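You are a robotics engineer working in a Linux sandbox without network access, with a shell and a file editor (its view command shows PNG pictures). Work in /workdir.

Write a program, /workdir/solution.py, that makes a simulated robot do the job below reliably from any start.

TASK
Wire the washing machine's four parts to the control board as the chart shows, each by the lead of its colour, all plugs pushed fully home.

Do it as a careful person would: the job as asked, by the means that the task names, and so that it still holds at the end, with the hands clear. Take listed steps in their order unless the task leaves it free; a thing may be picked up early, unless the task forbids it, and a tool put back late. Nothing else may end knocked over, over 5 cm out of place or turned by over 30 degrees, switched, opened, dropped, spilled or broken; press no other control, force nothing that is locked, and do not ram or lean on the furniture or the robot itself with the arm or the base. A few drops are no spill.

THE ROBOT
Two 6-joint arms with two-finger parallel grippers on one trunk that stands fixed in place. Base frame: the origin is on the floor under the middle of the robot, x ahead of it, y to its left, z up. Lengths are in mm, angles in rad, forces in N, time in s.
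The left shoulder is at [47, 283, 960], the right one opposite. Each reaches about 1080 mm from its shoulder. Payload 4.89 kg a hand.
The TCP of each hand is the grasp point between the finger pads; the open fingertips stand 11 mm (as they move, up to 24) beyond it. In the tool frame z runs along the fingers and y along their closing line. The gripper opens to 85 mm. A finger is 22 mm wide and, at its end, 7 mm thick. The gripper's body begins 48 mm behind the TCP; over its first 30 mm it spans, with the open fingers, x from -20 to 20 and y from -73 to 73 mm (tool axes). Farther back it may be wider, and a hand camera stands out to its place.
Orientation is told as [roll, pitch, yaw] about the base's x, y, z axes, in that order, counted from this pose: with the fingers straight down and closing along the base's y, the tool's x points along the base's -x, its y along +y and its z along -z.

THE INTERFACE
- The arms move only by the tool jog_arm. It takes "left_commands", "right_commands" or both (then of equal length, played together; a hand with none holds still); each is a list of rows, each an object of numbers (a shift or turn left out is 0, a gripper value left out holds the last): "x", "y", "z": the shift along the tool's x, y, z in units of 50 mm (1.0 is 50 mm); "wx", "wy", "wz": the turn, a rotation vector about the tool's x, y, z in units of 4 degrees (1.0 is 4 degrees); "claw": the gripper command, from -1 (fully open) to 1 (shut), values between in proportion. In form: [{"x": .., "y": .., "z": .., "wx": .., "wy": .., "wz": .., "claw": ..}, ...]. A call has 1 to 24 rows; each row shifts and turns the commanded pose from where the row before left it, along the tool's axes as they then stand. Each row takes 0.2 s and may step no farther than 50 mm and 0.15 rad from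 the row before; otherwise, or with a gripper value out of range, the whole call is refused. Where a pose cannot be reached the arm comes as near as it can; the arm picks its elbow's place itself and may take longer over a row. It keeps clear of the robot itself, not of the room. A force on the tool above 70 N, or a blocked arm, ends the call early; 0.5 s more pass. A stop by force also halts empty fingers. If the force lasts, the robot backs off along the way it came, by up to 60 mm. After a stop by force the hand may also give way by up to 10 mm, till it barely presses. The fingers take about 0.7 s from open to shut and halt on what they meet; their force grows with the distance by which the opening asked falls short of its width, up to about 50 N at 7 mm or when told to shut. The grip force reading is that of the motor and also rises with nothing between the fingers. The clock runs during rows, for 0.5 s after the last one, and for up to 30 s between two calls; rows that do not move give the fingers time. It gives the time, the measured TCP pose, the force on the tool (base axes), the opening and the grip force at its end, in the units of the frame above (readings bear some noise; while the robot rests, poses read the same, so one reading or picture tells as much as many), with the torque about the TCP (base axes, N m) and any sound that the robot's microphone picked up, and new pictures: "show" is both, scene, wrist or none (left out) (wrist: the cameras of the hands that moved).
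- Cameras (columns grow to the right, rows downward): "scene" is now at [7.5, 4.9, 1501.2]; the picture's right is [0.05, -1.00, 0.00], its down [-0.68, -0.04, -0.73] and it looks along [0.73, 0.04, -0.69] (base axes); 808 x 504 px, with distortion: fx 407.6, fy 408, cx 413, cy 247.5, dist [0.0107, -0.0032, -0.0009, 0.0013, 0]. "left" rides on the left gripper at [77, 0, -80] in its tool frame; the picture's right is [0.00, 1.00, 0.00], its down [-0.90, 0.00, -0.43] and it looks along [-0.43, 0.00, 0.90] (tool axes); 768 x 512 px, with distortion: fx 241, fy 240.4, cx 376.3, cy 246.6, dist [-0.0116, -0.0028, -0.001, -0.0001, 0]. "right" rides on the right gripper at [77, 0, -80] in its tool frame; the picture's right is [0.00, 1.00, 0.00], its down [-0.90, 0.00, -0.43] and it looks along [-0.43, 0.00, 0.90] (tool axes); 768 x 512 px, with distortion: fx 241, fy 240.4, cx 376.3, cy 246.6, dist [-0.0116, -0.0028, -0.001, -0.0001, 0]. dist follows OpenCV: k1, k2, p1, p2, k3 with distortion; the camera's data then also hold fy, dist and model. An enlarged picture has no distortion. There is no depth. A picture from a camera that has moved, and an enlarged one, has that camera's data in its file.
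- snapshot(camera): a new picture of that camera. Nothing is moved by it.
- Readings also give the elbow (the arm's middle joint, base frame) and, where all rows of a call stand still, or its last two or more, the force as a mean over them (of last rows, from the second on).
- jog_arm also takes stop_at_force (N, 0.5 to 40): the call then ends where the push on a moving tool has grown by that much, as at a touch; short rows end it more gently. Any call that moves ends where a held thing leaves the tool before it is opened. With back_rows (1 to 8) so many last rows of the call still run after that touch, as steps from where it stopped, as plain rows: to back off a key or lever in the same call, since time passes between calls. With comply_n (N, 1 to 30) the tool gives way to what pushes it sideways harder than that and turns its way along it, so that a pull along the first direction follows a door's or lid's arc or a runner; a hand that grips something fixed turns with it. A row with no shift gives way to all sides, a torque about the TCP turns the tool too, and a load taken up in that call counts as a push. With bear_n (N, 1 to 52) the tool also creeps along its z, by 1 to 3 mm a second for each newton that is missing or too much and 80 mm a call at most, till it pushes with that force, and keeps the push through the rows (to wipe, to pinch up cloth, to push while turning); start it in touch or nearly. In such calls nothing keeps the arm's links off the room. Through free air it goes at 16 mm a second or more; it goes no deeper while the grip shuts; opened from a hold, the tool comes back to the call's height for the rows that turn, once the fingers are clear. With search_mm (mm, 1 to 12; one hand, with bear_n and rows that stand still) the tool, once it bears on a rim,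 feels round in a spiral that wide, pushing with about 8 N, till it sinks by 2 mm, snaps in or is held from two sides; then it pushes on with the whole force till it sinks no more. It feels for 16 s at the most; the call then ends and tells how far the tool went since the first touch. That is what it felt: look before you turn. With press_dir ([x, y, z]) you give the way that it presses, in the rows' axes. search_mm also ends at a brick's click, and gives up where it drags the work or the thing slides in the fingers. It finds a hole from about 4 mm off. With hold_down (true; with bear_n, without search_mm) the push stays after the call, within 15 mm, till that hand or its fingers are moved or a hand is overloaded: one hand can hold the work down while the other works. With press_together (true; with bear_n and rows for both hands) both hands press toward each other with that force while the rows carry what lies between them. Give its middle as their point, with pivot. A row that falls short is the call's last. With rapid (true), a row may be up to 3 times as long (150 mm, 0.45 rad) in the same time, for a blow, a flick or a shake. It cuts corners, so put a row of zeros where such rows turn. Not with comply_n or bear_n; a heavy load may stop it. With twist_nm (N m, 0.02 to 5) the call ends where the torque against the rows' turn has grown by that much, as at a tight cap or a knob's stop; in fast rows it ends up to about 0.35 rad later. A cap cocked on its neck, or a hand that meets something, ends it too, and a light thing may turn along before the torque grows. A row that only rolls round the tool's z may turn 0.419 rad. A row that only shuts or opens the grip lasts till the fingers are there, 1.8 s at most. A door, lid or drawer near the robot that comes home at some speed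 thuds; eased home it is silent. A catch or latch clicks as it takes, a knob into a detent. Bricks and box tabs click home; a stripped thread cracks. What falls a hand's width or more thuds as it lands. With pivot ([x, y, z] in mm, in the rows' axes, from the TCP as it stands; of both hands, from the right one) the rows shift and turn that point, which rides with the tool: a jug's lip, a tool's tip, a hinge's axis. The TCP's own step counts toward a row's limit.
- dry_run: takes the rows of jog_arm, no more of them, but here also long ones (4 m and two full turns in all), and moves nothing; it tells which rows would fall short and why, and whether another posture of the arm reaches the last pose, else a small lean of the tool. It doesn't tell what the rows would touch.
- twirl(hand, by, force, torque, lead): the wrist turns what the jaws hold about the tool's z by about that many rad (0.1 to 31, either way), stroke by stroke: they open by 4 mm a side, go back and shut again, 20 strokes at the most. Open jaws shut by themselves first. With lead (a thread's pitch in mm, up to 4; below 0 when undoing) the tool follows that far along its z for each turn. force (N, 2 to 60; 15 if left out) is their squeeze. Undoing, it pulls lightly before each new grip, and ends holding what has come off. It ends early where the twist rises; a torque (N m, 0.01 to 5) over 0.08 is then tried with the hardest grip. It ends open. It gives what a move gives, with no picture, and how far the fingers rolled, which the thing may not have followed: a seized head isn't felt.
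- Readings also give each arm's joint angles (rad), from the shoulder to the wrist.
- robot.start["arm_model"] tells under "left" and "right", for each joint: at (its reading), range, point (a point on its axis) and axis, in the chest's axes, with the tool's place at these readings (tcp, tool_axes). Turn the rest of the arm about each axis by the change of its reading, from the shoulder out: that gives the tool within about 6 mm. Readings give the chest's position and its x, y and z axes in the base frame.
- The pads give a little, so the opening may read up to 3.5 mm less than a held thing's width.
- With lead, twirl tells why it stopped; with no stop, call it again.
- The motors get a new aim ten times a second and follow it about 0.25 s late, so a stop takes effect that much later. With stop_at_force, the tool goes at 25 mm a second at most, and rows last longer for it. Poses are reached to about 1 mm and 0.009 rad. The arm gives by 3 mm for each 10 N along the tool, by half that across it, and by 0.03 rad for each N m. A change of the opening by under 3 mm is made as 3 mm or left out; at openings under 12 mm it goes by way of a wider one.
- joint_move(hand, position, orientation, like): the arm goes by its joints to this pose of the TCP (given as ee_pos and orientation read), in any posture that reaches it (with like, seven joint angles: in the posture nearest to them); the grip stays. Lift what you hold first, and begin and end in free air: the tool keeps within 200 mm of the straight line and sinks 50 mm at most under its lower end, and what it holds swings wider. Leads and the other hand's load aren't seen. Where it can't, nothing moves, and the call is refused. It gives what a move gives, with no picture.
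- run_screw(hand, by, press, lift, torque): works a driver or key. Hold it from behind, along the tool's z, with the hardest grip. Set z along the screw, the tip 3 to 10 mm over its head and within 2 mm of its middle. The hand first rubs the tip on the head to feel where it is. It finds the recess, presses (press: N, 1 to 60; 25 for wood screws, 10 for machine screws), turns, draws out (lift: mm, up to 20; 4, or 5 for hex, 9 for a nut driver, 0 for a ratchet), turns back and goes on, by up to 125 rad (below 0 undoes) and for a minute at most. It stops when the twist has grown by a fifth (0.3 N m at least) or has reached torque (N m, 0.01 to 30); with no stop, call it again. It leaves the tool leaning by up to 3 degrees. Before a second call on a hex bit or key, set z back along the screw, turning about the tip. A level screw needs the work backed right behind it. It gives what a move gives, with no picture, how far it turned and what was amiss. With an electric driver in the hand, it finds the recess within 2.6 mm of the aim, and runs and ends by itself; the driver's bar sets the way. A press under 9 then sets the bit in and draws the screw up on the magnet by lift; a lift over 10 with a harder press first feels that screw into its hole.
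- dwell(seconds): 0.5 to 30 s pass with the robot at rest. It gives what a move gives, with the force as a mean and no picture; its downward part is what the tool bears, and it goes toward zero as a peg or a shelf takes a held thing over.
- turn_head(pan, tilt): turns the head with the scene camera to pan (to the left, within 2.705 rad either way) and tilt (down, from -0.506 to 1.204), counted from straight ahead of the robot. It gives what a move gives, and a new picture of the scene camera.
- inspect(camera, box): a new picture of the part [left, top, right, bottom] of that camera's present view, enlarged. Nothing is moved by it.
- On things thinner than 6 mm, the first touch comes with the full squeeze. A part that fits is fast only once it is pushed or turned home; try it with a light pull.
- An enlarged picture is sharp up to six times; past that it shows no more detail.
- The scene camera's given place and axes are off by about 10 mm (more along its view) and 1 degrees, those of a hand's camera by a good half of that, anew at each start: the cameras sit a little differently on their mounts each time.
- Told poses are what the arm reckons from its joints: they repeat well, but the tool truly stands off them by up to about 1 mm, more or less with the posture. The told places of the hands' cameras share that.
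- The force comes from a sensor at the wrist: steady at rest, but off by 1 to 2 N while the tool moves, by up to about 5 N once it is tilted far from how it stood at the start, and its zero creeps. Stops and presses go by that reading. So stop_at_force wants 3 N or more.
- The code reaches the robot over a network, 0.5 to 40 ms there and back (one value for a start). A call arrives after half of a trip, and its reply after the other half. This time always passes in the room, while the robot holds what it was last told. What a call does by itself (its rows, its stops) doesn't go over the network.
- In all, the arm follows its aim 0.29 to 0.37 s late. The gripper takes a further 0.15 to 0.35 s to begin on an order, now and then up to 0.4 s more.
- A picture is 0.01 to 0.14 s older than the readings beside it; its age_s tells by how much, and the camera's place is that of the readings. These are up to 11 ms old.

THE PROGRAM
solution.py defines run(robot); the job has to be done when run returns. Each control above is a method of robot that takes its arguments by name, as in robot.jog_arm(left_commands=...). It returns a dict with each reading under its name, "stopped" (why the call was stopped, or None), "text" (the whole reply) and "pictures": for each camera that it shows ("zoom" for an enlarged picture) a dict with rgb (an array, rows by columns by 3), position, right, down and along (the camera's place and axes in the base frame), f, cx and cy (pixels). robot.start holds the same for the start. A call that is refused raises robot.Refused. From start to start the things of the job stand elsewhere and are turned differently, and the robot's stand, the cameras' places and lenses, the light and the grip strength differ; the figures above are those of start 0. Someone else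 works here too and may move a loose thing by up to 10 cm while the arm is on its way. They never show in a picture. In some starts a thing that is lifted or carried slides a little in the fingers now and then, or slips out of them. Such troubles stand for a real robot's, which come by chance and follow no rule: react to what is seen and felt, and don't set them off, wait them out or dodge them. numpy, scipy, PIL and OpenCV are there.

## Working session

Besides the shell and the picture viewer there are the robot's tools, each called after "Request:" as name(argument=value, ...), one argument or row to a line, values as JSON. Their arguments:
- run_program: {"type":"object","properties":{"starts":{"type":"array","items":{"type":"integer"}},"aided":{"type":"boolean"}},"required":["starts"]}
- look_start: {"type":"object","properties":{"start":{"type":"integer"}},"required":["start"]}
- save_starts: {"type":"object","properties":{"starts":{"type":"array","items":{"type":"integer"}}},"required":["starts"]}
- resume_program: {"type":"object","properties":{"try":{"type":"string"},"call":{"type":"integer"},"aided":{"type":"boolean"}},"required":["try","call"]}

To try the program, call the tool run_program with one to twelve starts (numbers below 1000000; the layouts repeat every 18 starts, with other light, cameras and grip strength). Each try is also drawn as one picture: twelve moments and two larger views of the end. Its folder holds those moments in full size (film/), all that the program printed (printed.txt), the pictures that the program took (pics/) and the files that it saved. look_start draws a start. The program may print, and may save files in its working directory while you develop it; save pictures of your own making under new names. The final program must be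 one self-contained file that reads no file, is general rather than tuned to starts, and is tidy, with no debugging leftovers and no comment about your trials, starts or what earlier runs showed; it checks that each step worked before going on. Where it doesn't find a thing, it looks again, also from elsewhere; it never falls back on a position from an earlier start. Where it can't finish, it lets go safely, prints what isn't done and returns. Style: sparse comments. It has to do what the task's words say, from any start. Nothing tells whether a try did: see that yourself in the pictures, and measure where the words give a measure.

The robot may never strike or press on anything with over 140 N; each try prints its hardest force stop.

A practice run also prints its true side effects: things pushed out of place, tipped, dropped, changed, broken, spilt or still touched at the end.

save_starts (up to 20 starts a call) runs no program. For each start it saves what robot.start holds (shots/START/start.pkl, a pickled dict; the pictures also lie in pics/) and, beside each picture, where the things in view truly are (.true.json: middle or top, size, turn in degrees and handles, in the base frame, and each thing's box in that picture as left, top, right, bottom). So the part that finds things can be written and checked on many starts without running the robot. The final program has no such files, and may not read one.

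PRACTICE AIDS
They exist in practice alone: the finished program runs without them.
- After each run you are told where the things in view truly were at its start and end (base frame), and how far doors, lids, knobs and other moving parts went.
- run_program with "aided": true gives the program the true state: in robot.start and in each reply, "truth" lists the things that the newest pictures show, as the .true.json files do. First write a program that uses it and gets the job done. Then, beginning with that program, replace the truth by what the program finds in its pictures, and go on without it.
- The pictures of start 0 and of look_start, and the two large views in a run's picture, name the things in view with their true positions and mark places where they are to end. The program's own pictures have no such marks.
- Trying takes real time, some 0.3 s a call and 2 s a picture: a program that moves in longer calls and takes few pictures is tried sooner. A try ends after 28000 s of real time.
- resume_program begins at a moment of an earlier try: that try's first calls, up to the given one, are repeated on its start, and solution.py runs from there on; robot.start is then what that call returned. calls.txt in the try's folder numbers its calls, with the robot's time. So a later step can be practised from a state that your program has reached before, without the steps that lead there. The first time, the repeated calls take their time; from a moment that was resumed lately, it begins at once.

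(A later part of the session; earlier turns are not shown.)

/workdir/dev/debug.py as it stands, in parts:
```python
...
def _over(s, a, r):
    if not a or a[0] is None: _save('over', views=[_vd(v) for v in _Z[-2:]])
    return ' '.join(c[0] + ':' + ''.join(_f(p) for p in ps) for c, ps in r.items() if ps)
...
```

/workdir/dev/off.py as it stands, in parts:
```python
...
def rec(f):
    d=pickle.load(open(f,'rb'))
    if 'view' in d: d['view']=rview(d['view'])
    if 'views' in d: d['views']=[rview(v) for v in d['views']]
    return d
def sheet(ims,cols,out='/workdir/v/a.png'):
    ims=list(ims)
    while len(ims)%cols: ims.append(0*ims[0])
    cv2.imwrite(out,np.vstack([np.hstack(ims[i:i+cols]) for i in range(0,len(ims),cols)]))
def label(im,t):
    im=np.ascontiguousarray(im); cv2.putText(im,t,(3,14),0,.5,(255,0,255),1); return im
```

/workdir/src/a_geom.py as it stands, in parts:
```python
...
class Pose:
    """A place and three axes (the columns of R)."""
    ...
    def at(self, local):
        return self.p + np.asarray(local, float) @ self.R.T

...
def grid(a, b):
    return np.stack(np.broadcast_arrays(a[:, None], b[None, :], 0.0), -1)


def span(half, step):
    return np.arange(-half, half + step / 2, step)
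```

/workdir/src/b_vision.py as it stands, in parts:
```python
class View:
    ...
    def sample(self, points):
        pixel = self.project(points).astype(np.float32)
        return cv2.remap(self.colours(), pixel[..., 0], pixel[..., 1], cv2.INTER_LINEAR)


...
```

```bash
cd /workdir && cat dev/debug.py dev/sum.py dev/plan0.py dev/p3.py dev/off.py dev/mont.py; ls runs | tail -8; ls runs/018_start0 | head -50
```

```text
# ---- debug hooks
np.set_printoptions(precision=1, suppress=True, linewidth=200)
import functools, time as _time, pickle as _pk
_W = [None]
_F = open('trace.txt', 'w')
def _pl(v):
    c = _W[0]; e = Rotation.from_matrix(c.panel.R.T @ v.R).as_euler('xyz') / DEG; p = c.panel.local(v.p)
    return f"({p[0]:.0f},{p[1]:.0f},{p[2] + 47:.0f}|{e[2]:.0f},{-e[1]:.0f},{e[0]:.0f})"
def _f(v):
    if isinstance(v, Pose): return _pl(v)
    if isinstance(v, Move): return f"Move({v.cost:.1f} {_f(v.grasp)} {_f(v.goal @ v.grasp.grip if isinstance(v.goal, Pose) else v.goal)})"
    if isinstance(v, Grasp): return f"{v.arm.name[0]}{v.kind[1]}{'f' if v.kind[2] else ''}w{v.width:.0f}"
    if isinstance(v, Arm): return v.name
    if isinstance(v, View): return 'view'
    if isinstance(v, (tuple, list)): return '(' + ', '.join(_f(x) for x in v[:6]) + ')'
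    if isinstance(v, float): return f'{v:.2f}'
    return str(v)
def _out(*a): print(*a, file=_F, flush=True)
_print = print
def print(*a, **k):
    _print(*a, **k)
    if not k: _print('PRINT', *a, file=_F, flush=True)
class _Spy:
    def __init__(s, r): s.r, s.start, s.n, s.truth, s.clock, s.Refused = r, r.start, 0, None, 0, r.Refused
    def __getattr__(s, k):
        f = getattr(s.r, k)
        def g(**kw):
            r = f(**kw); s.n += 1; s.clock = r.get('clock', s.clock)
            if r.get('truth'): s.truth = r['truth']
            ex = [l for l in r['text'].split('\n') if l.startswith(('heard', 'stopped', 'the '))]
            if k == 'jog_arm':
                h = 'left' if 'left_commands' in kw else 'right'
                if ex or r['stopped'] or kw.get('bear_n', 0) > 2:
                    _out(f'      [{s.n}]', kw.get('bear_n', ''), np.array(r[h + '_ee_pos']), 'F', np.array(r[h + '_wrist_force']), 'o', r[h + '_opening'], ' / '.join(e[:90] for e in ex))
            return r
        return g
def _log(*a): _out(f'[{_W[0].robot.n} {_W[0].robot.clock:.0f}s]', *a)
def _trace(cls, name, args=True, after=None):
    f = getattr(cls, name)
    def g(self, *a, **k):
        try: r = f(self, *a, **k)
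        except Trouble as t:
            _log(name, 'TROUBLE', t); raise
        _log(name, _f(a) if args else '', '->', _f(r) if after is None else after(self, a, r))
        return r
    setattr(cls, name, g)
_fit = fit_plug; _shares = []
def fit_plug(*a, **k):
    r = _fit(*a, **k); _shares.append(r[0]); return r
def _truth(self, p):
    t = [t for t in self.robot.truth or [] if 'plug' in t['name']]
    if not t or p is None: return ''
    t = min(t, key=lambda t: np.linalg.norm(t['centre'] - p.p))
    return f"err {p.at(3 * X) - t['centre']} true {t['yaw']} {t['tilt']} {t['foot_top_z']}"
def _g(g): return 'None' if g is None else f"{g.p} {math.atan2(g.R[0, 0], g.R[2, 0]) / DEG:.1f}"
def _vd(v):
    d = dict(v.__dict__); d['told'] = (v.told.p, v.told.R); d['pose'] = (v.pose.p, v.pose.R)
    d['rgb'] = cv2.imencode('.png', v.rgb)[1].tobytes(); return d
def _save(kind, **d):
    c = _W[0]; d['truth'] = c.robot.truth; d['call'] = c.robot.n
    d.update(panel=(c.panel.p, c.panel.R), holes=c.holes, plugged=dict(c.plugged), edge=c.table_edge)
    _pk.dump(d, open(f'rec_{c.robot.n:03d}_{kind}.pkl', 'wb'))
_Z = []
_zoom = Cell.zoom
def _zoom2(self, *a):
    _Z.append(_zoom(self, *a)); del _Z[:-3]; return _Z[-1]
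Cell.zoom = _zoom2
def _over(s, a, r):
    if not a or a[0] is None: _save('over', views=[_vd(v) for v in _Z[-2:]])
    return ' '.join(c[0] + ':' + ''.join(_f(p) for p in ps) for c, ps in r.items() if ps)
def _again(s, a, r):
    _save('again', view=_vd(_Z[-1]), plug=(a[1].p, a[1].R))
    return f"{_shares[-1][0].p - a[1].p} {_shares[-1][1]:.2f} {_truth(s, r)}"
def _held(s, a, r):
    _save('held', view=_vd(_Z[-1]), tool=(a[0].pose.p, a[0].pose.R), grip=(a[1].p, a[1].R), arm=a[0].name)
    return f"{_g(a[1])} => {_g(r)} {_shares[-1][1]:.2f} open {a[0].opening} {_truth(s, r and a[0].pose @ r)}"
def _gap(s, a, r):
    _save('gap', view=_vd(a[0]), target=a[1])
    return f"{a[1]} {_f(r)} {_shares[-1][1]:.2f}"
_lp = locate_plug
def locate_plug(views, near, colour, table, taken):
    r = _lp(views, near, colour, table, taken); _log('locate', _f(r), _truth(_W[0], r[0]))
    _save('loose', views=[_vd(v) for v in views], near=near, colour=colour, table=table, taken=taken, out=r[0] and (r[0].p, r[0].R)); return r
_trace(Spotter, 'look_over_table', False, _over)
_trace(Spotter, 'look_again', False, _again)
_trace(Spotter, 'measure_grip', False, _held)
_trace(Spotter, 'gap_under', False, _gap)
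_trace(Spotter, 'is_home')
_trace(Wirer, 'pick', False, lambda s, a, r: f"{_f(a[0])} open {a[0].arm.opening} F {a[0].arm.reply[a[0].arm.name + '_finger_force']} dgrip {r.p - a[0].grip.p}")
_trace(Wirer, 'enter', False, lambda s, a, r: f"{r} tip {a[2].local((a[0].pose @ a[1]).at(NOSE_TIP * X))} spare {a[0].linkage.solve(a[0].pose)[1]:.0f}")
_trace(Wirer, 'push_home', False, lambda s, a, r: f"{a[1]} snap {a[0].heard_snap}")
_trace(Wirer, 'lay_down', False, lambda s, a, r: '')
_trace(Wirer, 'put_back', False, lambda s, a, r: '')
_trace(Cell, 'survey', False, lambda s, a, r: f"{s.panel.p}")
_att = Wirer.attempt
def _attempt(self, *a, **k):
    _log('ATTEMPT', _f(a))
    bm = self.best_move
    def best(*b):
        m = bm(*b); _log(_f(m)); return m
    self.best_move = best
    try: return _att(self, *a, **k)
    finally: del self.best_move
Wirer.attempt = _attempt
_init = Wirer.__init__
def _init2(self, robot):
    _init(self, _Spy(robot)); _W[0] = self
Wirer.__init__ = _init2
# one line per step of each run's trace
import sys,re,glob
for R in sys.argv[1:]:
    out=[];cur=''
    for l in open(R+'/trace.txt'):
        l=l.strip(); n=re.match(r'\[(\d+)',l); n=n and n.group(1)
        if 'ATTEMPT' in l: out.append(cur); cur=f"@{n} "+re.search(r'ATTEMPT \((\w)',l).group(1)
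        elif ' locate ' in l: m=re.search(r'locate \((None|\(.*?\)), ([-\d.]+)',l); cur+=f" {m.group(1)}{m.group(2)}"
        elif ' Move(' in l: cur+=' '+l[l.index('Move(')+5:-1]
        elif 'look_again' in l: m=re.search(r'\[([^\]]*)\] ([-\d.]+)',l[l.index('->'):]); v=[float(x) for x in m.group(1).split()]; cur+=f" la{m.group(2)}"+(f"{v[:2]}" if max(map(abs,v))>1.5 else '')
        elif 'pick  ->' in l: cur+=' o'+re.search(r'open (\S+)',l).group(1)
        elif 'measure_grip' in l:
            m=re.search(r'-> \[(.*?)\].*=> (None|\[(.*?)\] \S+) ([-\d.]+)',l)
            d=[round(float(b)-float(a),1) for a,b in zip(m.group(1).split(),m.group(3).split())] if m.group(3) else None
            cur+=f" mg{m.group(4)}"+(str(d) if d is None or max(map(abs,d))>1.5 else '')
        elif 'enter  ->' in l:
            m=re.search(r'-> (\w+) tip \[(.*?)\]',l); v=[float(x) for x in m.group(2).split()]; cur+=f" e{v[2]:.0f}"+('' if m.group(1)=='True' and max(map(abs,v[:2]))<1.6 else f"{m.group(1)}{v[:2]}")
        elif re.match(r'\[\d+\] ',l):
            b=re.match(r'\[\d+\] (\d*) ?\[',l).group(1); h=re.search(r'heard: ([^/]*)',l); st=re.search(r'stopped[^:]*: (.{0,40})',l)
            cur+=(f" b{b}" if b else '')+(f" <{h.group(1).strip()}>" if h else '')+(f" STOP@{n}"+('' if 'changed by' in st.group(1) else f"({st.group(1)})") if st else '')
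        elif 'PRINT' in l: cur+=' !! '+l[6:]
        elif 'put_back' in l: cur+=' PUTBACK'
        elif 'gap_under' in l: m=l.split('-> ')[1].split(); cur+=f" g{m[0]}:{m[1]}/{m[2]}"
    print('==',R,l[:60]); print('\n'.join(o for o in out+[cur] if o))
exec(open('/workdir/dev/off.py').read())
for f in ('d_cell','e_plan','f_look','g_job'): exec(open(f'/workdir/src/{f}.py').read())
class FakeRobot:
    def __init__(s,i): s.start=pickle.load(open(f'/workdir/shots/{i}/start.pkl','rb'))
def planner(i,cls=None):
    c=(cls or Wirer)(FakeRobot(i)); d=rec(f'/workdir/dev/cells/{i}.pkl')
    c.panel,c.holes,c.table_edge=Pose(*d['panel']),d['holes'],d['edge']; c.views=d['views']
    c.wiring={'red': (3, 0), 'yellow': (2, 6), 'green': (5, 7), 'blue': (4, 1)}
    c.clutter={k:cKDTree([[9e3,9e3]]) for k in COLOURS}
    c.park=lambda a:None
    it=itertools.cycle(c.views); c.zoom=lambda *a:next(it)
    return c
def from_run(run,call):
    c=planner(int(run.split('start')[1])%18)
    fs=sorted(glob.glob(f'/workdir/runs/{run}/rec_*_over.pkl'))
    for f in (fs[0],[f for f in fs if int(f.split('_')[-2])<=call][-1]):
        d=rec(f); c.panel,c.holes,c.table_edge,c.plugged=Pose(*d['panel']),d['holes'],d['edge'],d['plugged']; c.views=d['views']
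        it=itertools.cycle(c.views); c.zoom=lambda *a:next(it)
        sp=c.look_over_table()
    return c,sp
def pp(c,P): 
    u,v=c.place(P); return f"({u:.0f},{v:.0f},{bearing(c.panel.R.T@P.R[:,0])/DEG:.0f})"
# simulate the plan with the trail model
exec(open('/workdir/dev/plan0.py').read())
def pp(c,P): 
    u,v=c.place(P); return f"({u:.0f},{v:.0f},{bearing(c.panel.R.T@P.R[:,0])/DEG:.0f})"
for i in map(int,sys.argv[1:]):
    c=planner(i); sp=c.look_over_table(); print('\n==',i,c.panel.p[:2].round(),end=' ')
    for step in range(16):
        if len(c.plugged)==8: break
        def seg(a,b): return np.linspace(c.place(a),c.place(b),150)
        for col in COLOURS:
            c.clutter[col]=cKDTree(np.vstack([seg(*sp[k]) for k in COLOURS if k!=col and len(sp[k])==2]+[[1e4,1e4]]))
        t=time.time()
        c.look_over_table=lambda *a:sp; col,plug,tail=c.next_end(); t1=time.time()-t
        m=c.best_move(col,plug,tail)
        if m.grasp is None: print('  STUCK',col,pp(c,plug)); break
        end=m.way[-1]@m.grasp.grip
        pts=[c.place(p@m.grasp.grip) for p in m.way]
        if isinstance(m.goal,Pose):
            rest=m.goal@m.grasp.grip; rest=c.lying(c.place(rest),bearing(c.panel.R.T@rest.R[:,0]))
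            if tail is not None:
                tr,_=trail(pts,c.place(tail),LEAD_LENGTH)
                if np.linalg.norm(tr[-1]-c.place(tail))>30: tail=c.lying(tr[-1],bearing(tr[-1]-c.place(rest)))
                sp[col]=[rest,tail]
            else: sp[col]=[rest]
            c.setbacks[col,'shifted']+=1
            d=f'S{pp(c,rest)}'
        else:
            spin=spin_between(m.grasp.pose.R,m.way[-1].R)/DEG
            if tail is not None:
                tr,_=trail(pts+[np.array([0,SOCKET_ROW[m.goal]])],c.place(tail),LEAD_SPAN)
                sp[col]=[c.sprung(m.goal,bearing(tr[-1]-[0,SOCKET_ROW[m.goal]]))]
            else: sp[col]=[]
            c.plugged[m.goal]=col; c.prospects.clear()
            d=f'>{m.goal}'+(f' SPIN{spin:.0f}' if abs(spin)>80 else '')
        print(f"{col[0]}{pp(c,plug)} {m.grasp.arm.name[0]}{m.grasp.kind[1]}{'f' if m.grasp.kind[2] else ''} {m.cost:.1f} {d}",end=' | ')
import sys,pickle,glob,json,time
for f in ('a_geom','b_vision','c_arm'): exec(open(f'/workdir/src/{f}.py').read())
np.set_printoptions(precision=2,suppress=True,linewidth=160)
sys.path.insert(0,'/workdir/dev')
from vis0 import load
M0={'left':np.r_[-0.6,5.1,2.1,np.radians([.1,.6,-.3])],'right':np.r_[-0.8,.4,6.8,np.radians([-.5,.8,.2])],'scene':np.r_[4.6,1.6,14.5,np.radians([-.6,.3,-1.3])]}
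def eul(P): return f"{P.p} {Rotation.from_matrix(P.R).as_euler('xyz')/DEG}"
def box_lines(lo,hi):
    c=np.array(list(itertools.product(*zip(lo,hi))),float)
    return [(c[i],c[j]) for i in range(8) for j in range(i) if bin(i^j).count('1')==1]
def draw(view,P,img=None,col=(255,0,255),scale=1):
    if img is None: img=cv2.resize(view.rgb[:,:,::-1].copy(),None,fx=scale,fy=scale,interpolation=cv2.INTER_CUBIC)
    L=box_lines(-BODY,BODY)+box_lines([12,-6,-4],[25,6,4])+[(np.array([-12,0,0.]),np.array([-20,0,0.]))]
    for a,b in L:
        a,b=[tuple(np.rint(((view.project(P.at(q))+.5)*scale-.5)*16).astype(int).tolist()) for q in (a,b)]
        cv2.line(img,a,b,col,1,cv2.LINE_AA,4)
    return img
def draw2(view,patch,P,scale=1.5,img=None,col=(255,0,255)):
    if img is None: img=cv2.resize(view.rgb[:,:,::-1].copy(),None,fx=scale,fy=scale,interpolation=cv2.INTER_CUBIC)
    pts,nr,sh=visible_edges(patch,P.p[None],P.R[None])
    W=P.at(pts[0]); e,_,d,s=patch.misses(W[None],(nr@P.R.T))
    for k in np.nonzero(sh[0])[0]:
        a=tuple(np.rint(((view.project(W[k])+.5)*scale-.5)*16).astype(int).tolist())
        cv2.circle(img,a,32,(255,255,0) if d[0,k]<.35 else col,-1,cv2.LINE_AA,4)
    return img
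def bracket(cam,start=0):
    st=pickle.load(open(f'/workdir/shots/{start%18}/start.pkl','rb'))
    Rm=Rotation.from_euler("xyz", st[f"{cam}_orientation"]).as_matrix()
    return Pose(st[f"{cam}_ee_pos"], Rm @ tool_axes(math.pi, 0)).inverse()@View(st['pictures'][cam]).told
def gp(px,pz,th,roll=0):
    n=np.array([math.sin(th*DEG),0,math.cos(th*DEG)]); R_=np.column_stack([n,Y,np.cross(n,Y)])
    return Pose([px,0,pz],R_@plug_axes(0,0,roll*DEG))
def g(P): return f"{P.p} {math.atan2(P.R[0,0],P.R[2,0])/DEG:.1f}"
def crop(im,c0,w,h):
    c0=c0.astype(int); return np.pad(im,((h,h),(w,w),(0,0)))[c0[1]+h//2:c0[1]+h//2+h,c0[0]+w//2:c0[0]+w//2+w]
def rview(d):
    v=View.__new__(View); v.__dict__.update(d); v.told=Pose(*d['told']); v.pose=Pose(*d['pose'])
    v.rgb=cv2.imdecode(np.frombuffer(d['rgb'],np.uint8),1); return v
def rec(f):
    d=pickle.load(open(f,'rb'))
    if 'view' in d: d['view']=rview(d['view'])
    if 'views' in d: d['views']=[rview(v) for v in d['views']]
    return d
def sheet(ims,cols,out='/workdir/v/a.png'):
    ims=list(ims)
    while len(ims)%cols: ims.append(0*ims[0])
    cv2.imwrite(out,np.vstack([np.hstack(ims[i:i+cols]) for i in range(0,len(ims),cols)]))
def label(im,t):
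    im=np.ascontiguousarray(im); cv2.putText(im,t,(3,14),0,.5,(255,0,255),1); return im
import sys,cv2,numpy as np
out,cols,w=sys.argv[1],int(sys.argv[2]),int(sys.argv[3])
ims=[]
for f in sys.argv[4:]:
    im=cv2.imread(f); h=int(w*2/3)
    s=min(w/im.shape[1],h/im.shape[0])
    im=cv2.resize(im,None,fx=s,fy=s,interpolation=cv2.INTER_AREA)
    c=np.zeros((h,w,3),np.uint8); c[:im.shape[0],:im.shape[1]]=im[:h,:w]
    cv2.putText(c,f.split('/')[-1][:-4],(3,14),0,0.5,(255,0,255),1)
    ims.append(c)
while len(ims)%cols: ims.append(np.zeros_like(ims[0]))
cv2.imwrite(out,np.vstack([np.hstack(ims[i:i+cols]) for i in range(0,len(ims),cols)]))
013_start9
014_start9
015_start9
016_start9
017_start9
018_start0
018_start3
018_start4
calls.txt
film
film.png
pics
printed.txt
rec_038_over.pkl
rec_044_loose.pkl
rec_047_again.pkl
rec_059_over.pkl
rec_065_loose.pkl
rec_068_again.pkl
rec_074_held.pkl
rec_086_over.pkl
rec_092_loose.pkl
rec_095_again.pkl
rec_101_held.pkl
rec_113_over.pkl
rec_119_loose.pkl
rec_124_again.pkl
rec_135_over.pkl
rec_141_loose.pkl
rec_146_again.pkl
rec_152_held.pkl
rec_164_over.pkl
rec_170_loose.pkl
rec_173_again.pkl
rec_179_held.pkl
rec_190_over.pkl
rec_196_loose.pkl
rec_200_again.pkl
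rec_206_held.pkl
rec_217_over.pkl
rec_223_loose.pkl
rec_226_again.pkl
rec_231_held.pkl
rec_242_over.pkl
rec_248_loose.pkl
rec_252_again.pkl
rec_258_held.pkl
rec_269_over.pkl
rec_281_loose.pkl
rec_283_loose.pkl
rec_285_loose.pkl
rec_288_over.pkl
rec_300_loose.pkl
rec_302_loose.pkl
rec_307_again.pkl
rec_312_over.pkl
rec_324_loose.pkl
rec_326_loose.pkl
```

```bash
cd /workdir && python3 dev/sum.py runs/018_start0 | cut -c1-330 | head -60
```

```text
== runs/018_start0 PRINT not wired: blue
@38 r (-103,-104,7|96,0,-0)0.72 3.2 r15w18 (-160,280,8|96,-0,0) la0.81 o18.0
@59 r (-123,-62,8|-89,0,1)0.71 2.4 r46w18 3 la0.84 o18.0 mg0.76 e-5 b30 <snap>
@86 r (-147,269,8|123,-0,0)0.71 0.5 l58w18 0 la0.82 o18.0 mg0.70 STOP@104 b20 <snap> STOP@105(it sank and bears again, or is held from) e-13True[1.2, -1.8] b30
@113 g (-156,-20,8|-103,-0,1)0.69 3.7 r15w18 (-130,-400,8|-93,-0,0) la0.75 o18.0
@135 g (-92,-57,8|68,0,-0)0.67 1.4 l58w18 5 la0.79[-1.6, -1.5] o18.0 mg0.74 STOP@155 b20 <snap> STOP@156(it sank and bears again, or is held from) e-14True[0.0, -2.8] b30
@164 g (-116,-334,7|-122,-0,-0)0.68 0.4 r58w18 7 la0.83 o18.0 mg0.83 e-7 b30 <snap>
@190 y (-200,15,8|97,0,-0)0.73 0.9 l58w18 2 la0.84 o18.0 mg0.87 e-7 b30 <snap>
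@217 y (-141,-180,11|-120,-16,0)0.74 0.1 r58w18 6 la0.88 o18.0 mg0.75 e-7 b30 <snap>
@242 b (-142,108,8|94,0,-1)0.67 11.8 l58w18 1 la0.79 o18.0 mg0.84 e-7 b30 <snap>
@275 b (36,157,55|93,80,50)0.27 (35,182,60|-155,38,146)0.30 (36,157,59|-17,-69,91)0.31 inf None None !! the blue plug can't be reached
@294 b (62,59,78|-3,-68,177)0.48 (44,56,103|31,-57,117)0.42 0.0 r58w18 4 la0.27[-7.2, 1.2] !! the blue plug isn't where it was
@318 b (84,56,32|8,-65,7)0.47 (44,56,106|27,-55,113)0.43 0.2 r64w18 4 la0.20[5.4, 6.5] !! the blue plug isn't where it was
@342 b (60,58,79|-10,-62,81)0.53 0.6 r58w18 4 la0.26[5.4, -3.7] !! the blue plug isn't where it was STOP@354
@366 b (31,-66,30|-34,-0,0)0.50 inf None None !! the blue plug can't be reached
@381 b (84,57,32|7,-65,7)0.47 (44,57,103|30,-57,116)0.45 0.8 r64w18 4 la0.17[0.5, -3.7] !! the blue plug isn't where it was
@405 b (84,57,32|9,-65,8)0.45 (41,56,105|33,-56,123)0.43 0.8 l58w15 4 la0.17[10.4, 1.0] !! the blue plug isn't where it was
@427 b (62,60,79|-1,-68,176)0.43 (43,57,104|26,-54,114)0.42 1.0 l64w18 4 la0.44[-2.1, -5.6] !! no clean grip on the blue plug (opening 0 mm)
@454 b (86,57,29|6,-64,6)0.48 (86,57,28|6,-58,6)0.42 inf None None !! the blue plug can't be reached
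@471 b (17,164,9|89,-3,77)0.30 (35,158,56|-75,-59,104)0.30 (33,188,69|-22,-79,65)0.33 inf None None !! the blue plug can't be reached
@490 b (31,-66,30|-34,-0,-0)0.51 inf None None !! the blue plug can't be reached
@505 b (83,56,33|10,-65,9)0.48 (51,57,97|26,-58,-68)0.38 (63,74,73|8,-70,-82)0.40 8.6 l55w18 (-106,-87,8|-112,-0,0) la0.35[4.1, 0.3] !! the blue plug isn't where it was
@529 b (84,57,33|5,-65,-175)0.46 (44,56,101|25,-53,113)0.40 1.0 l52w18 4 la0.43[-3.4, 3.1] !! no clean grip on the blue plug (opening 0 mm)
@556 b (62,59,76|173,63,-84)0.46 (48,58,95|21,-59,113)0.37 (78,56,45|-11,-63,173)0.37 inf None None !! the blue plug can't be reached !! no loose plug is in sight !! no loose plug is in sight !! no loose plug is in sight !! no loose plug is in sight !! no loose plug is in sight !! no loose plug is in sight !! not wired: blue
```

```bash
cd /workdir && cat > dev/over.py <<'EOF'
# top views of the table from the rec_*_over files: python3 dev/over.py RUN call call ...
exec(open('/workdir/dev/off.py').read())
run=sys.argv[1]; fs=sorted(glob.glob(f'/workdir/runs/{run}/rec_*_over.pkl')); ims=[]
calls=[int(a) for a in sys.argv[2:]]
for f in fs:
    n=int(f.split('_')[-2])
    if calls and n not in calls: continue
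    d=rec(f); P=Pose(*d['panel'])
    flat=grid(np.arange(160,-380,-1.6),-span(620,1.6))+Z*(7.5-47); pl=P.at(flat)
    im=np.where((flat[...,1]>0)[...,None],d['views'][1].sample(pl),d['views'][0].sample(pl))
    ims.append(label(np.clip(im,0,255).astype(np.uint8)[:,:,::-1],str(n)))
sheet(ims,2)
EOF
python3 dev/over.py 018_start0 38 86 135 190 217 242 269 288
```

```text
(no output)
```

View /workdir/v/a.png

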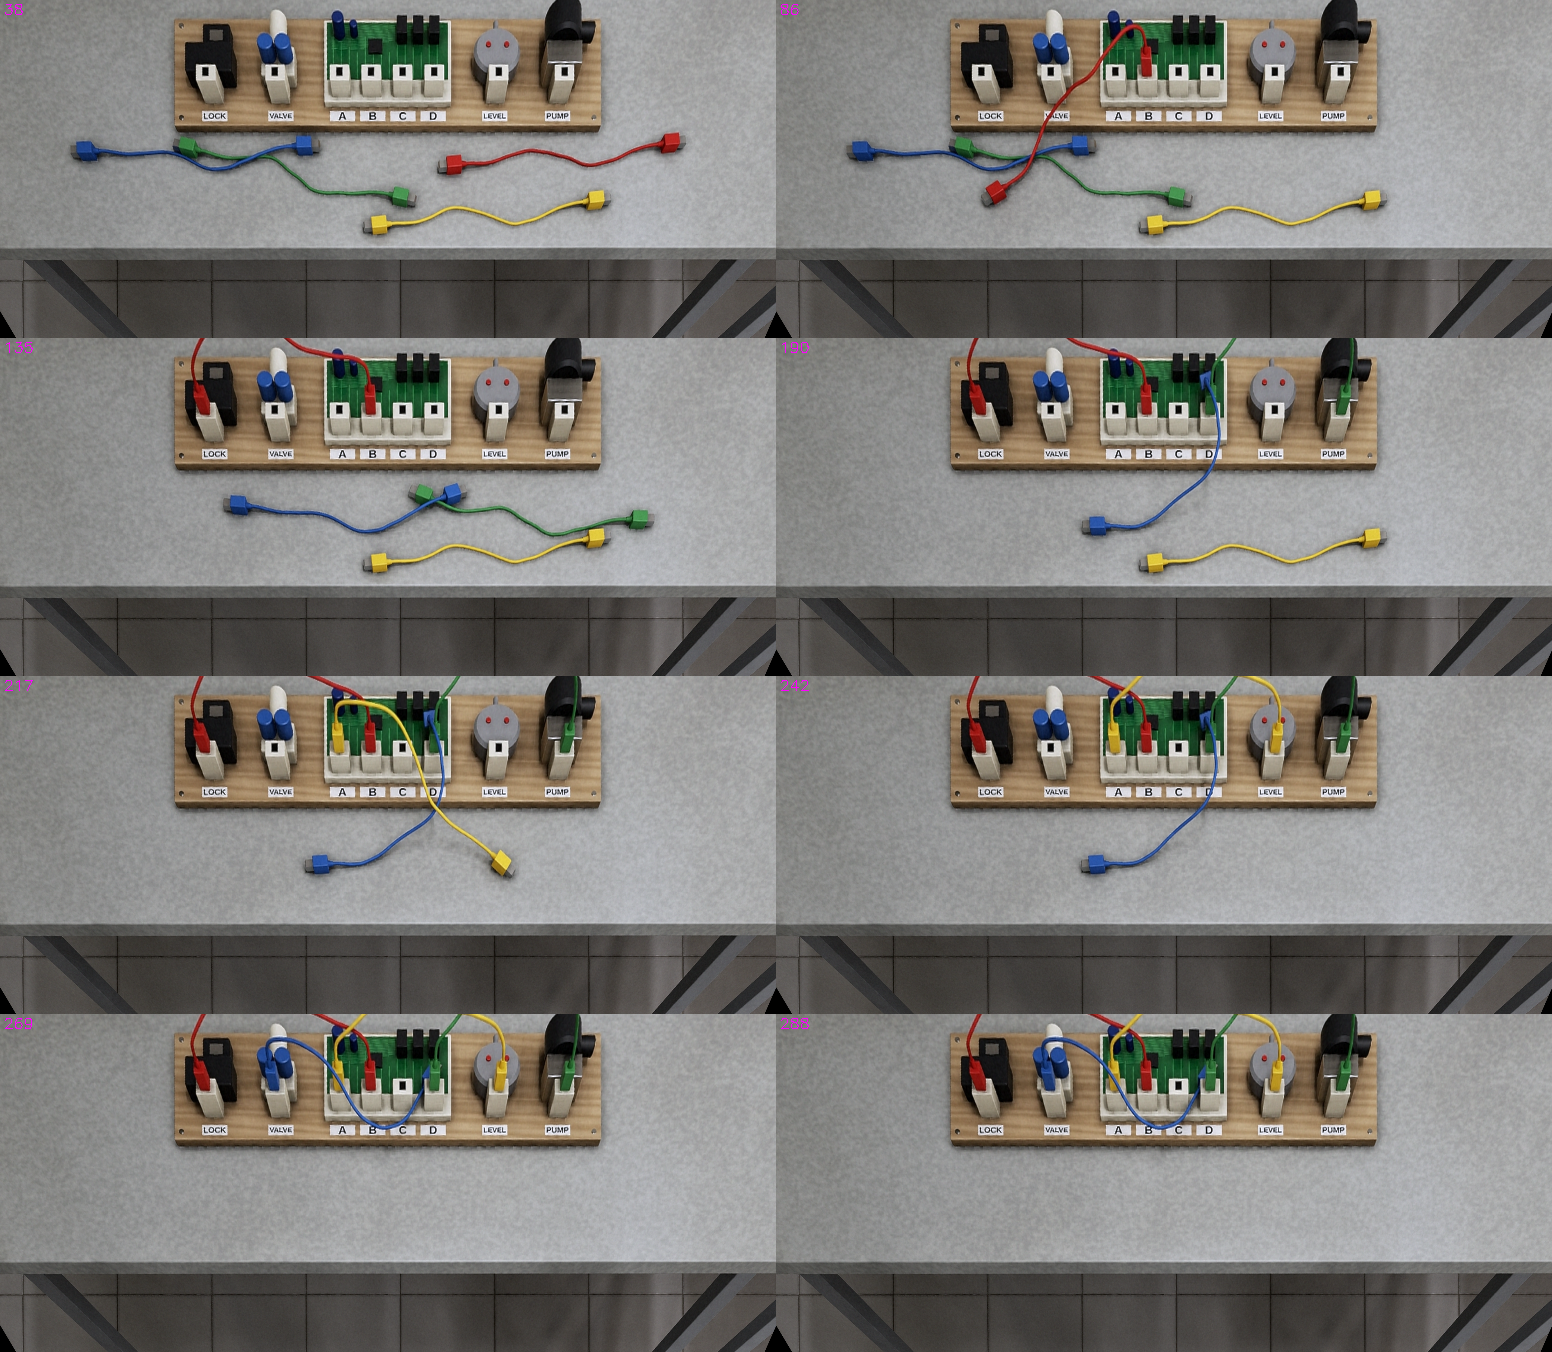

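```bash
cd /workdir && cat > dev/all18.py <<'EOF'
exec(open('/workdir/dev/off.py').read())
ims=[]
for n in range(18):
    d=rec(f'/workdir/dev/cells/{n}.pkl'); P=Pose(*d['panel'])
    flat=grid(np.arange(20,-330,-1.8),-span(600,1.8))+Z*(7.5-47); pl=P.at(flat)
    im=np.where((flat[...,1]>0)[...,None],d['views'][1].sample(pl),d['views'][0].sample(pl))
    ims.append(label(np.clip(im,0,255).astype(np.uint8)[:,:,::-1],f"{n} {P.p[:2].round()}"))
sheet(ims,3)
EOF
python3 dev/all18.py
```

```text
(no output)
```

View /workdir/v/a.png

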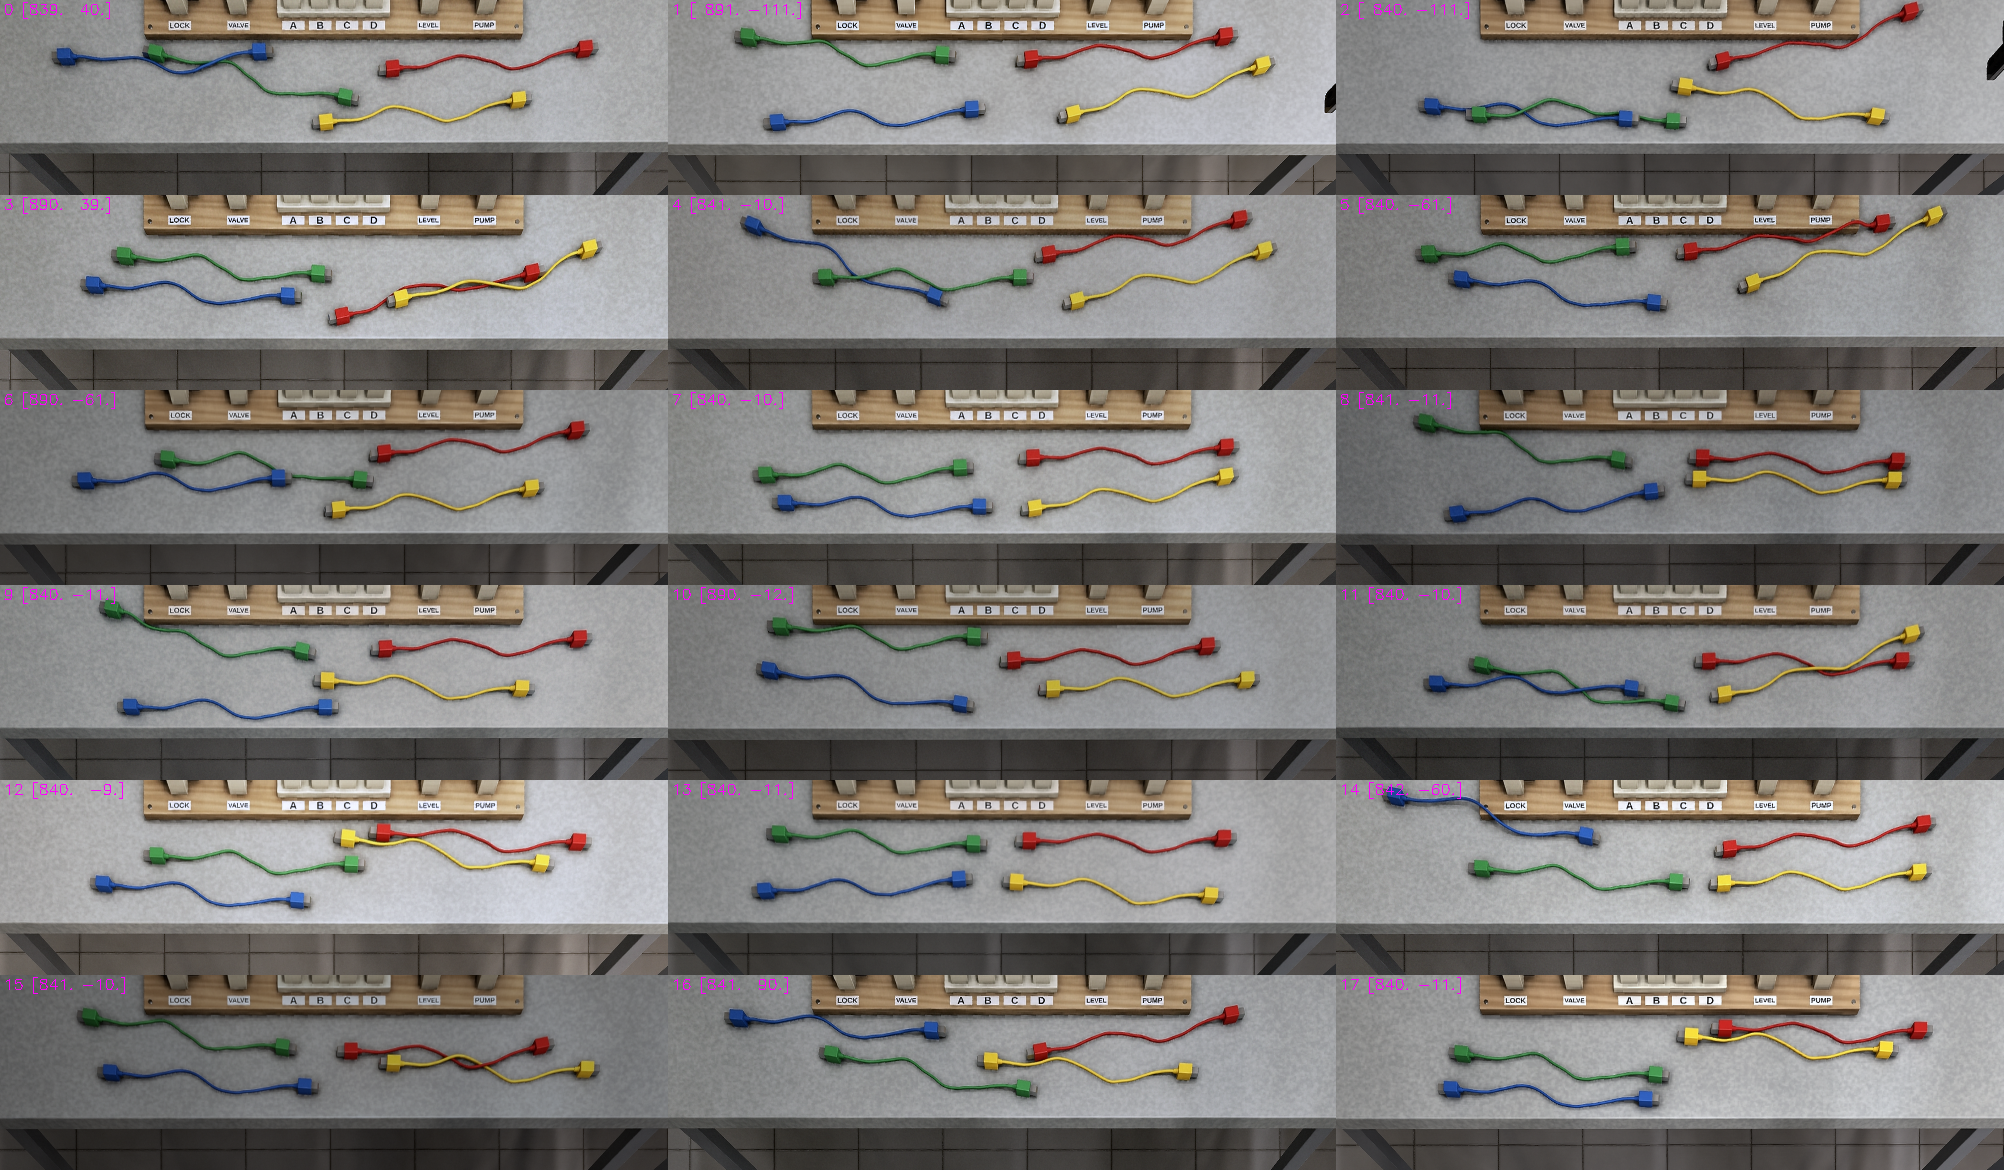

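```bash
cd /workdir && cat > dev/cross.py <<'EOF'
exec(open('/workdir/dev/off.py').read())
ims=[]
for n,u,v in ((0,-90,260),(2,-185,260),(3,-140,-230),(4,-130,230),(11,-160,230),(11,-110,-330),(15,-120,-250),(6,-130,160)):
    d=rec(f'/workdir/dev/cells/{n}.pkl'); P=Pose(*d['panel'])
    flat=grid(u-span(70,.5),v-span(190,.5))+Z*(4-47); pl=P.at(flat)
    im=np.where((flat[...,1]>0)[...,None],d['views'][1].sample(pl),d['views'][0].sample(pl))
    ims.append(label(np.clip(im*1.3,0,255).astype(np.uint8)[:,:,::-1],f"{n}"))
sheet(ims,2)
EOF
python3 dev/cross.py
```

```text
(no output)
```

View /workdir/v/a.png

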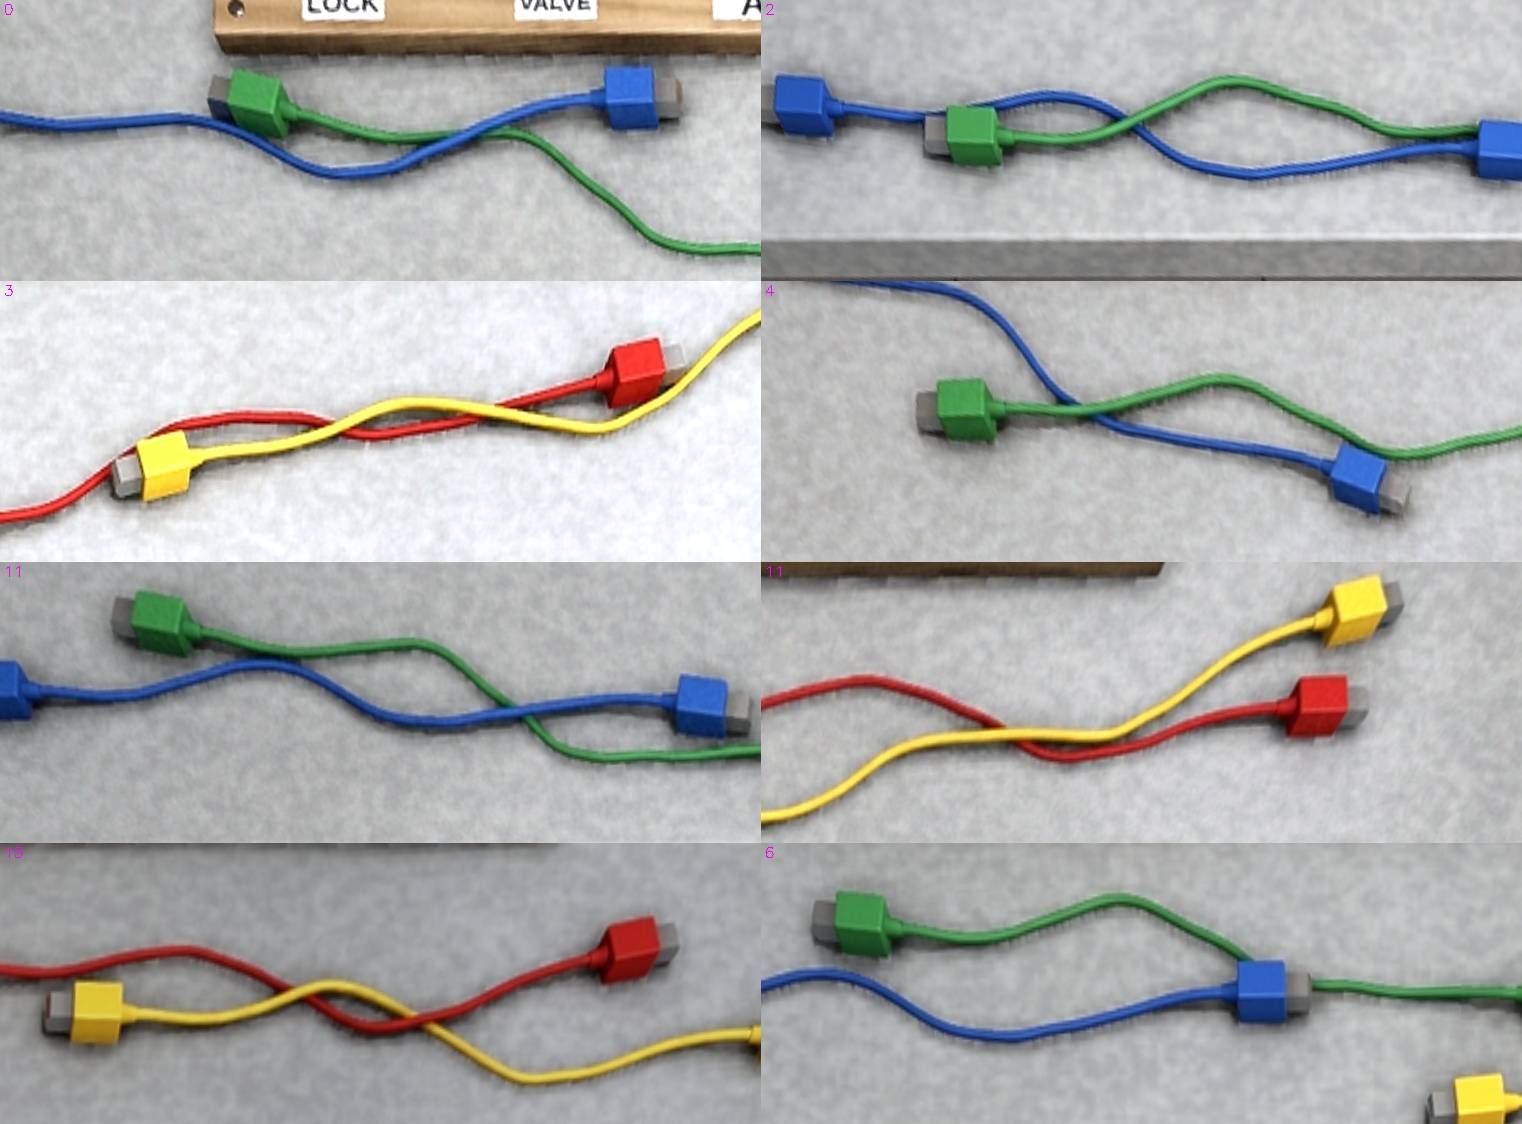

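```bash
cd /workdir && python3 dev/sum.py runs/018_start3 runs/018_start4 | cut -c1-260; python3 dev/over.py 018_start3; ls runs/018_start3/*over*|wc -l
```

```text
== runs/018_start3 PRINT all four leads are wired
@38 b (-161,83,8|-93,0,0)0.75 4.2 l15w18 (-130,-80,8|-89,-0,0) la0.79 o18.0
@57 b (-129,-82,8|-85,0,0)0.71 2.4 r46w18 4 la0.83 o18.0 mg0.48 STOP@75 b20 STOP@76(it sank and bears again, or is held from) e-4True[-0.0, 6.7] b30 b42 b52 <snap>
@86 b (-125,246,9|116,-3,-1)0.69 1.1 l58w18 1 la0.78 o18.0 mg0.69 e-6 b30 <snap>
@112 r (-197,-14,8|103,0,-0)0.69 4.3 l15w18 (-160,320,8|92,-0,0) la0.78 o18.0
@132 r (-141,-23,8|-84,-0,0)0.72 2.1 r34w18 3 la0.83 o18.0 mg0.86 e-6 b30 <snap> STOP@156
@161 r (-140,274,8|120,0,0)0.70 0.2 l58w18 0 la0.83 o18.0 mg0.73 e-7 b30 <snap>
@187 g (-121,29,8|-95,-0,1)0.69 5.2 r0w18 (-100,-320,8|-90,-0,0) la0.73 o18.0
@209 g (-106,25,8|89,0,-1)0.68 2.7 l40w18 5 la0.80 o18.0 mg0.75 e-6 b30 <snap>
@237 g (-79,-336,8|-108,-3,-179)0.69 0.3 r52w18 7 la0.83 o18.0 mg0.78 STOP@255 b20 <snap> STOP@256(it sank and bears again, or is held from) e-13 b30
@264 y (-166,-119,8|102,-0,-0)0.70 7.0 r15w18 (-160,120,8|97,-0,0) la0.81 o18.0
@285 y (-115,-223,8|-85,0,0)0.72 5.1 r58w18 6 la0.85 o18.0 mg0.80 e-7 b30 <snap>
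@312 y (-141,90,8|122,-0,-0)0.69 2.9 l36fw18 2 la0.77 o18.0 mg0.80 e-8 b30 <snap> g0:0.42/0.78 g1:0.35/0.50 g2:-0.10/0.80 g3:0.14/0.80 g4:0.54/0.76 g5:0.90/0.82 g6:0.53/0.80 g7:0.66/0.75 !! all four leads are wired
== runs/018_start4 PRINT all four leads are wired
@38 r (-86,-84,8|100,0,-1)0.71 4.4 r15w18 (-160,280,8|99,-0,0) la0.79 o18.0
@59 r (-112,-60,8|-90,0,0)0.68 3.4 r52w18 3 la0.87 STOP@70 o18.0 mg0.76 STOP@77 b20 STOP@78(it sank and bears again, or is held from) e-8 b30 b42 b52 g3:5.71/0.66 !! the red plug hasn't gone home
@92 r (1,23,64|-75,88,-15)0.54 inf None None !! the red plug can't be reached
@101 r (1,23,65|-64,88,-26)0.54 inf None None !! the red plug can't be reached
@110 g (-127,-31,8|-89,0,1)0.69 5.4 r15w18 (-100,-320,8|-88,-0,0) la0.73 o18.0
@130 r (-158,260,8|135,-1,-0)0.78 3.1 l15w18 (-160,320,8|118,-0,0) la0.84 o18.0
@149 r (-143,292,8|122,-0,0)0.74 3.0 l15w18 (-160,360,8|115,-0,0) la0.81 o18.0 STOP@163
@168 b (-137,-12,8|-134,0,-0)0.70 5.6 l15w18 (-160,-80,8|-104,-0,0) la0.80 o18.4
@189 g (-104,42,8|80,0,-1)0.70 2.9 l52w18 5 la0.79 o18.0 mg0.86 e-7 b30 <snap>
@217 g (-75,-329,11|-109,-18,-180)0.71 1.0 r58w18 7 la0.78 o18.0 mg0.79 e-7 b30 <snap>
@242 b (-70,252,8|70,-0,-0)0.75 4.1 l58w18 1 la0.78 o18.0 mg0.77 e-7 b30 <snap> <thud>
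@269 b (-140,-75,8|-132,0,-0)0.73 1.4 r40w18 4 la0.88 o18.0 mg0.86 e-7 b30 <snap> STOP@291
@295 y (-169,-134,8|105,0,-0)0.71 2.3 r15w18 (-160,120,8|96,-0,0) la0.82 o18.0
@316 y (-158,123,8|99,0,-0)0.72 0.7 l58w18 2 la0.79 o18.0 mg0.84 e-6 b30 <snap>
@343 y (-99,-196,8|-117,-0,-0)0.72 0.5 r46w18 6 la0.88 o18.0 mg0.75 e-7 b30 <snap>
@369 r (-156,236,8|148,-0,-0)0.76 5.3 l15w18 (-160,320,8|118,-0,0) la0.83 o18.0
@388 r (-138,263,11|146,-16,180)0.75 5.2 l15w18 (-160,360,8|115,-0,0) la0.85 o18.0 STOP@402
@407 r (-129,277,8|136,0,-0)0.74 5.5 l15w18 (-160,360,8|115,-0,0) la0.83 o18.0 STOP@421
@426 r (-127,281,11|134,-11,-0)0.74 6.0 l15w18 (-160,360,8|115,-0,0) la0.80 o18.0 STOP@440
@445 r (-153,250,10|150,-8,-0)0.72 7.1 l15w18 (-160,320,8|118,-0,0) la0.82 o18.0
@464 r (-131,286,8|132,-0,-0)0.76 6.8 l15w18 (-160,360,8|115,-0,0) la0.82 o18.0 STOP@478
@483 r (-128,280,10|135,-10,-0)0.73 7.8 l15w18 (-160,360,8|115,-0,0) la0.81 o18.0 STOP@497
@502 r (-127,306,8|112,-0,-0)0.74 11.0 l58w18 0 la0.85 o18.0 mg0.88 e-8 b30 <snap>
@528 r (-11,26,64|-8,-54,84)0.70 0.0 r58w18 3 la0.58[-2.6, -1.5] o18.0 mg0.59 STOP@547 e-6 b30 b42 <snap> STOP@552 STOP@553 STOP@554 STOP@555 g0:0.40/0.78 g1:0.54/0.73 g2:0.94/0.64 g3:0.44/0.69 g4:0.22/0.65 g5:1.53/0.75 g6:0.36/0.74 g7:0.26/0.73 !! all four le
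12
```

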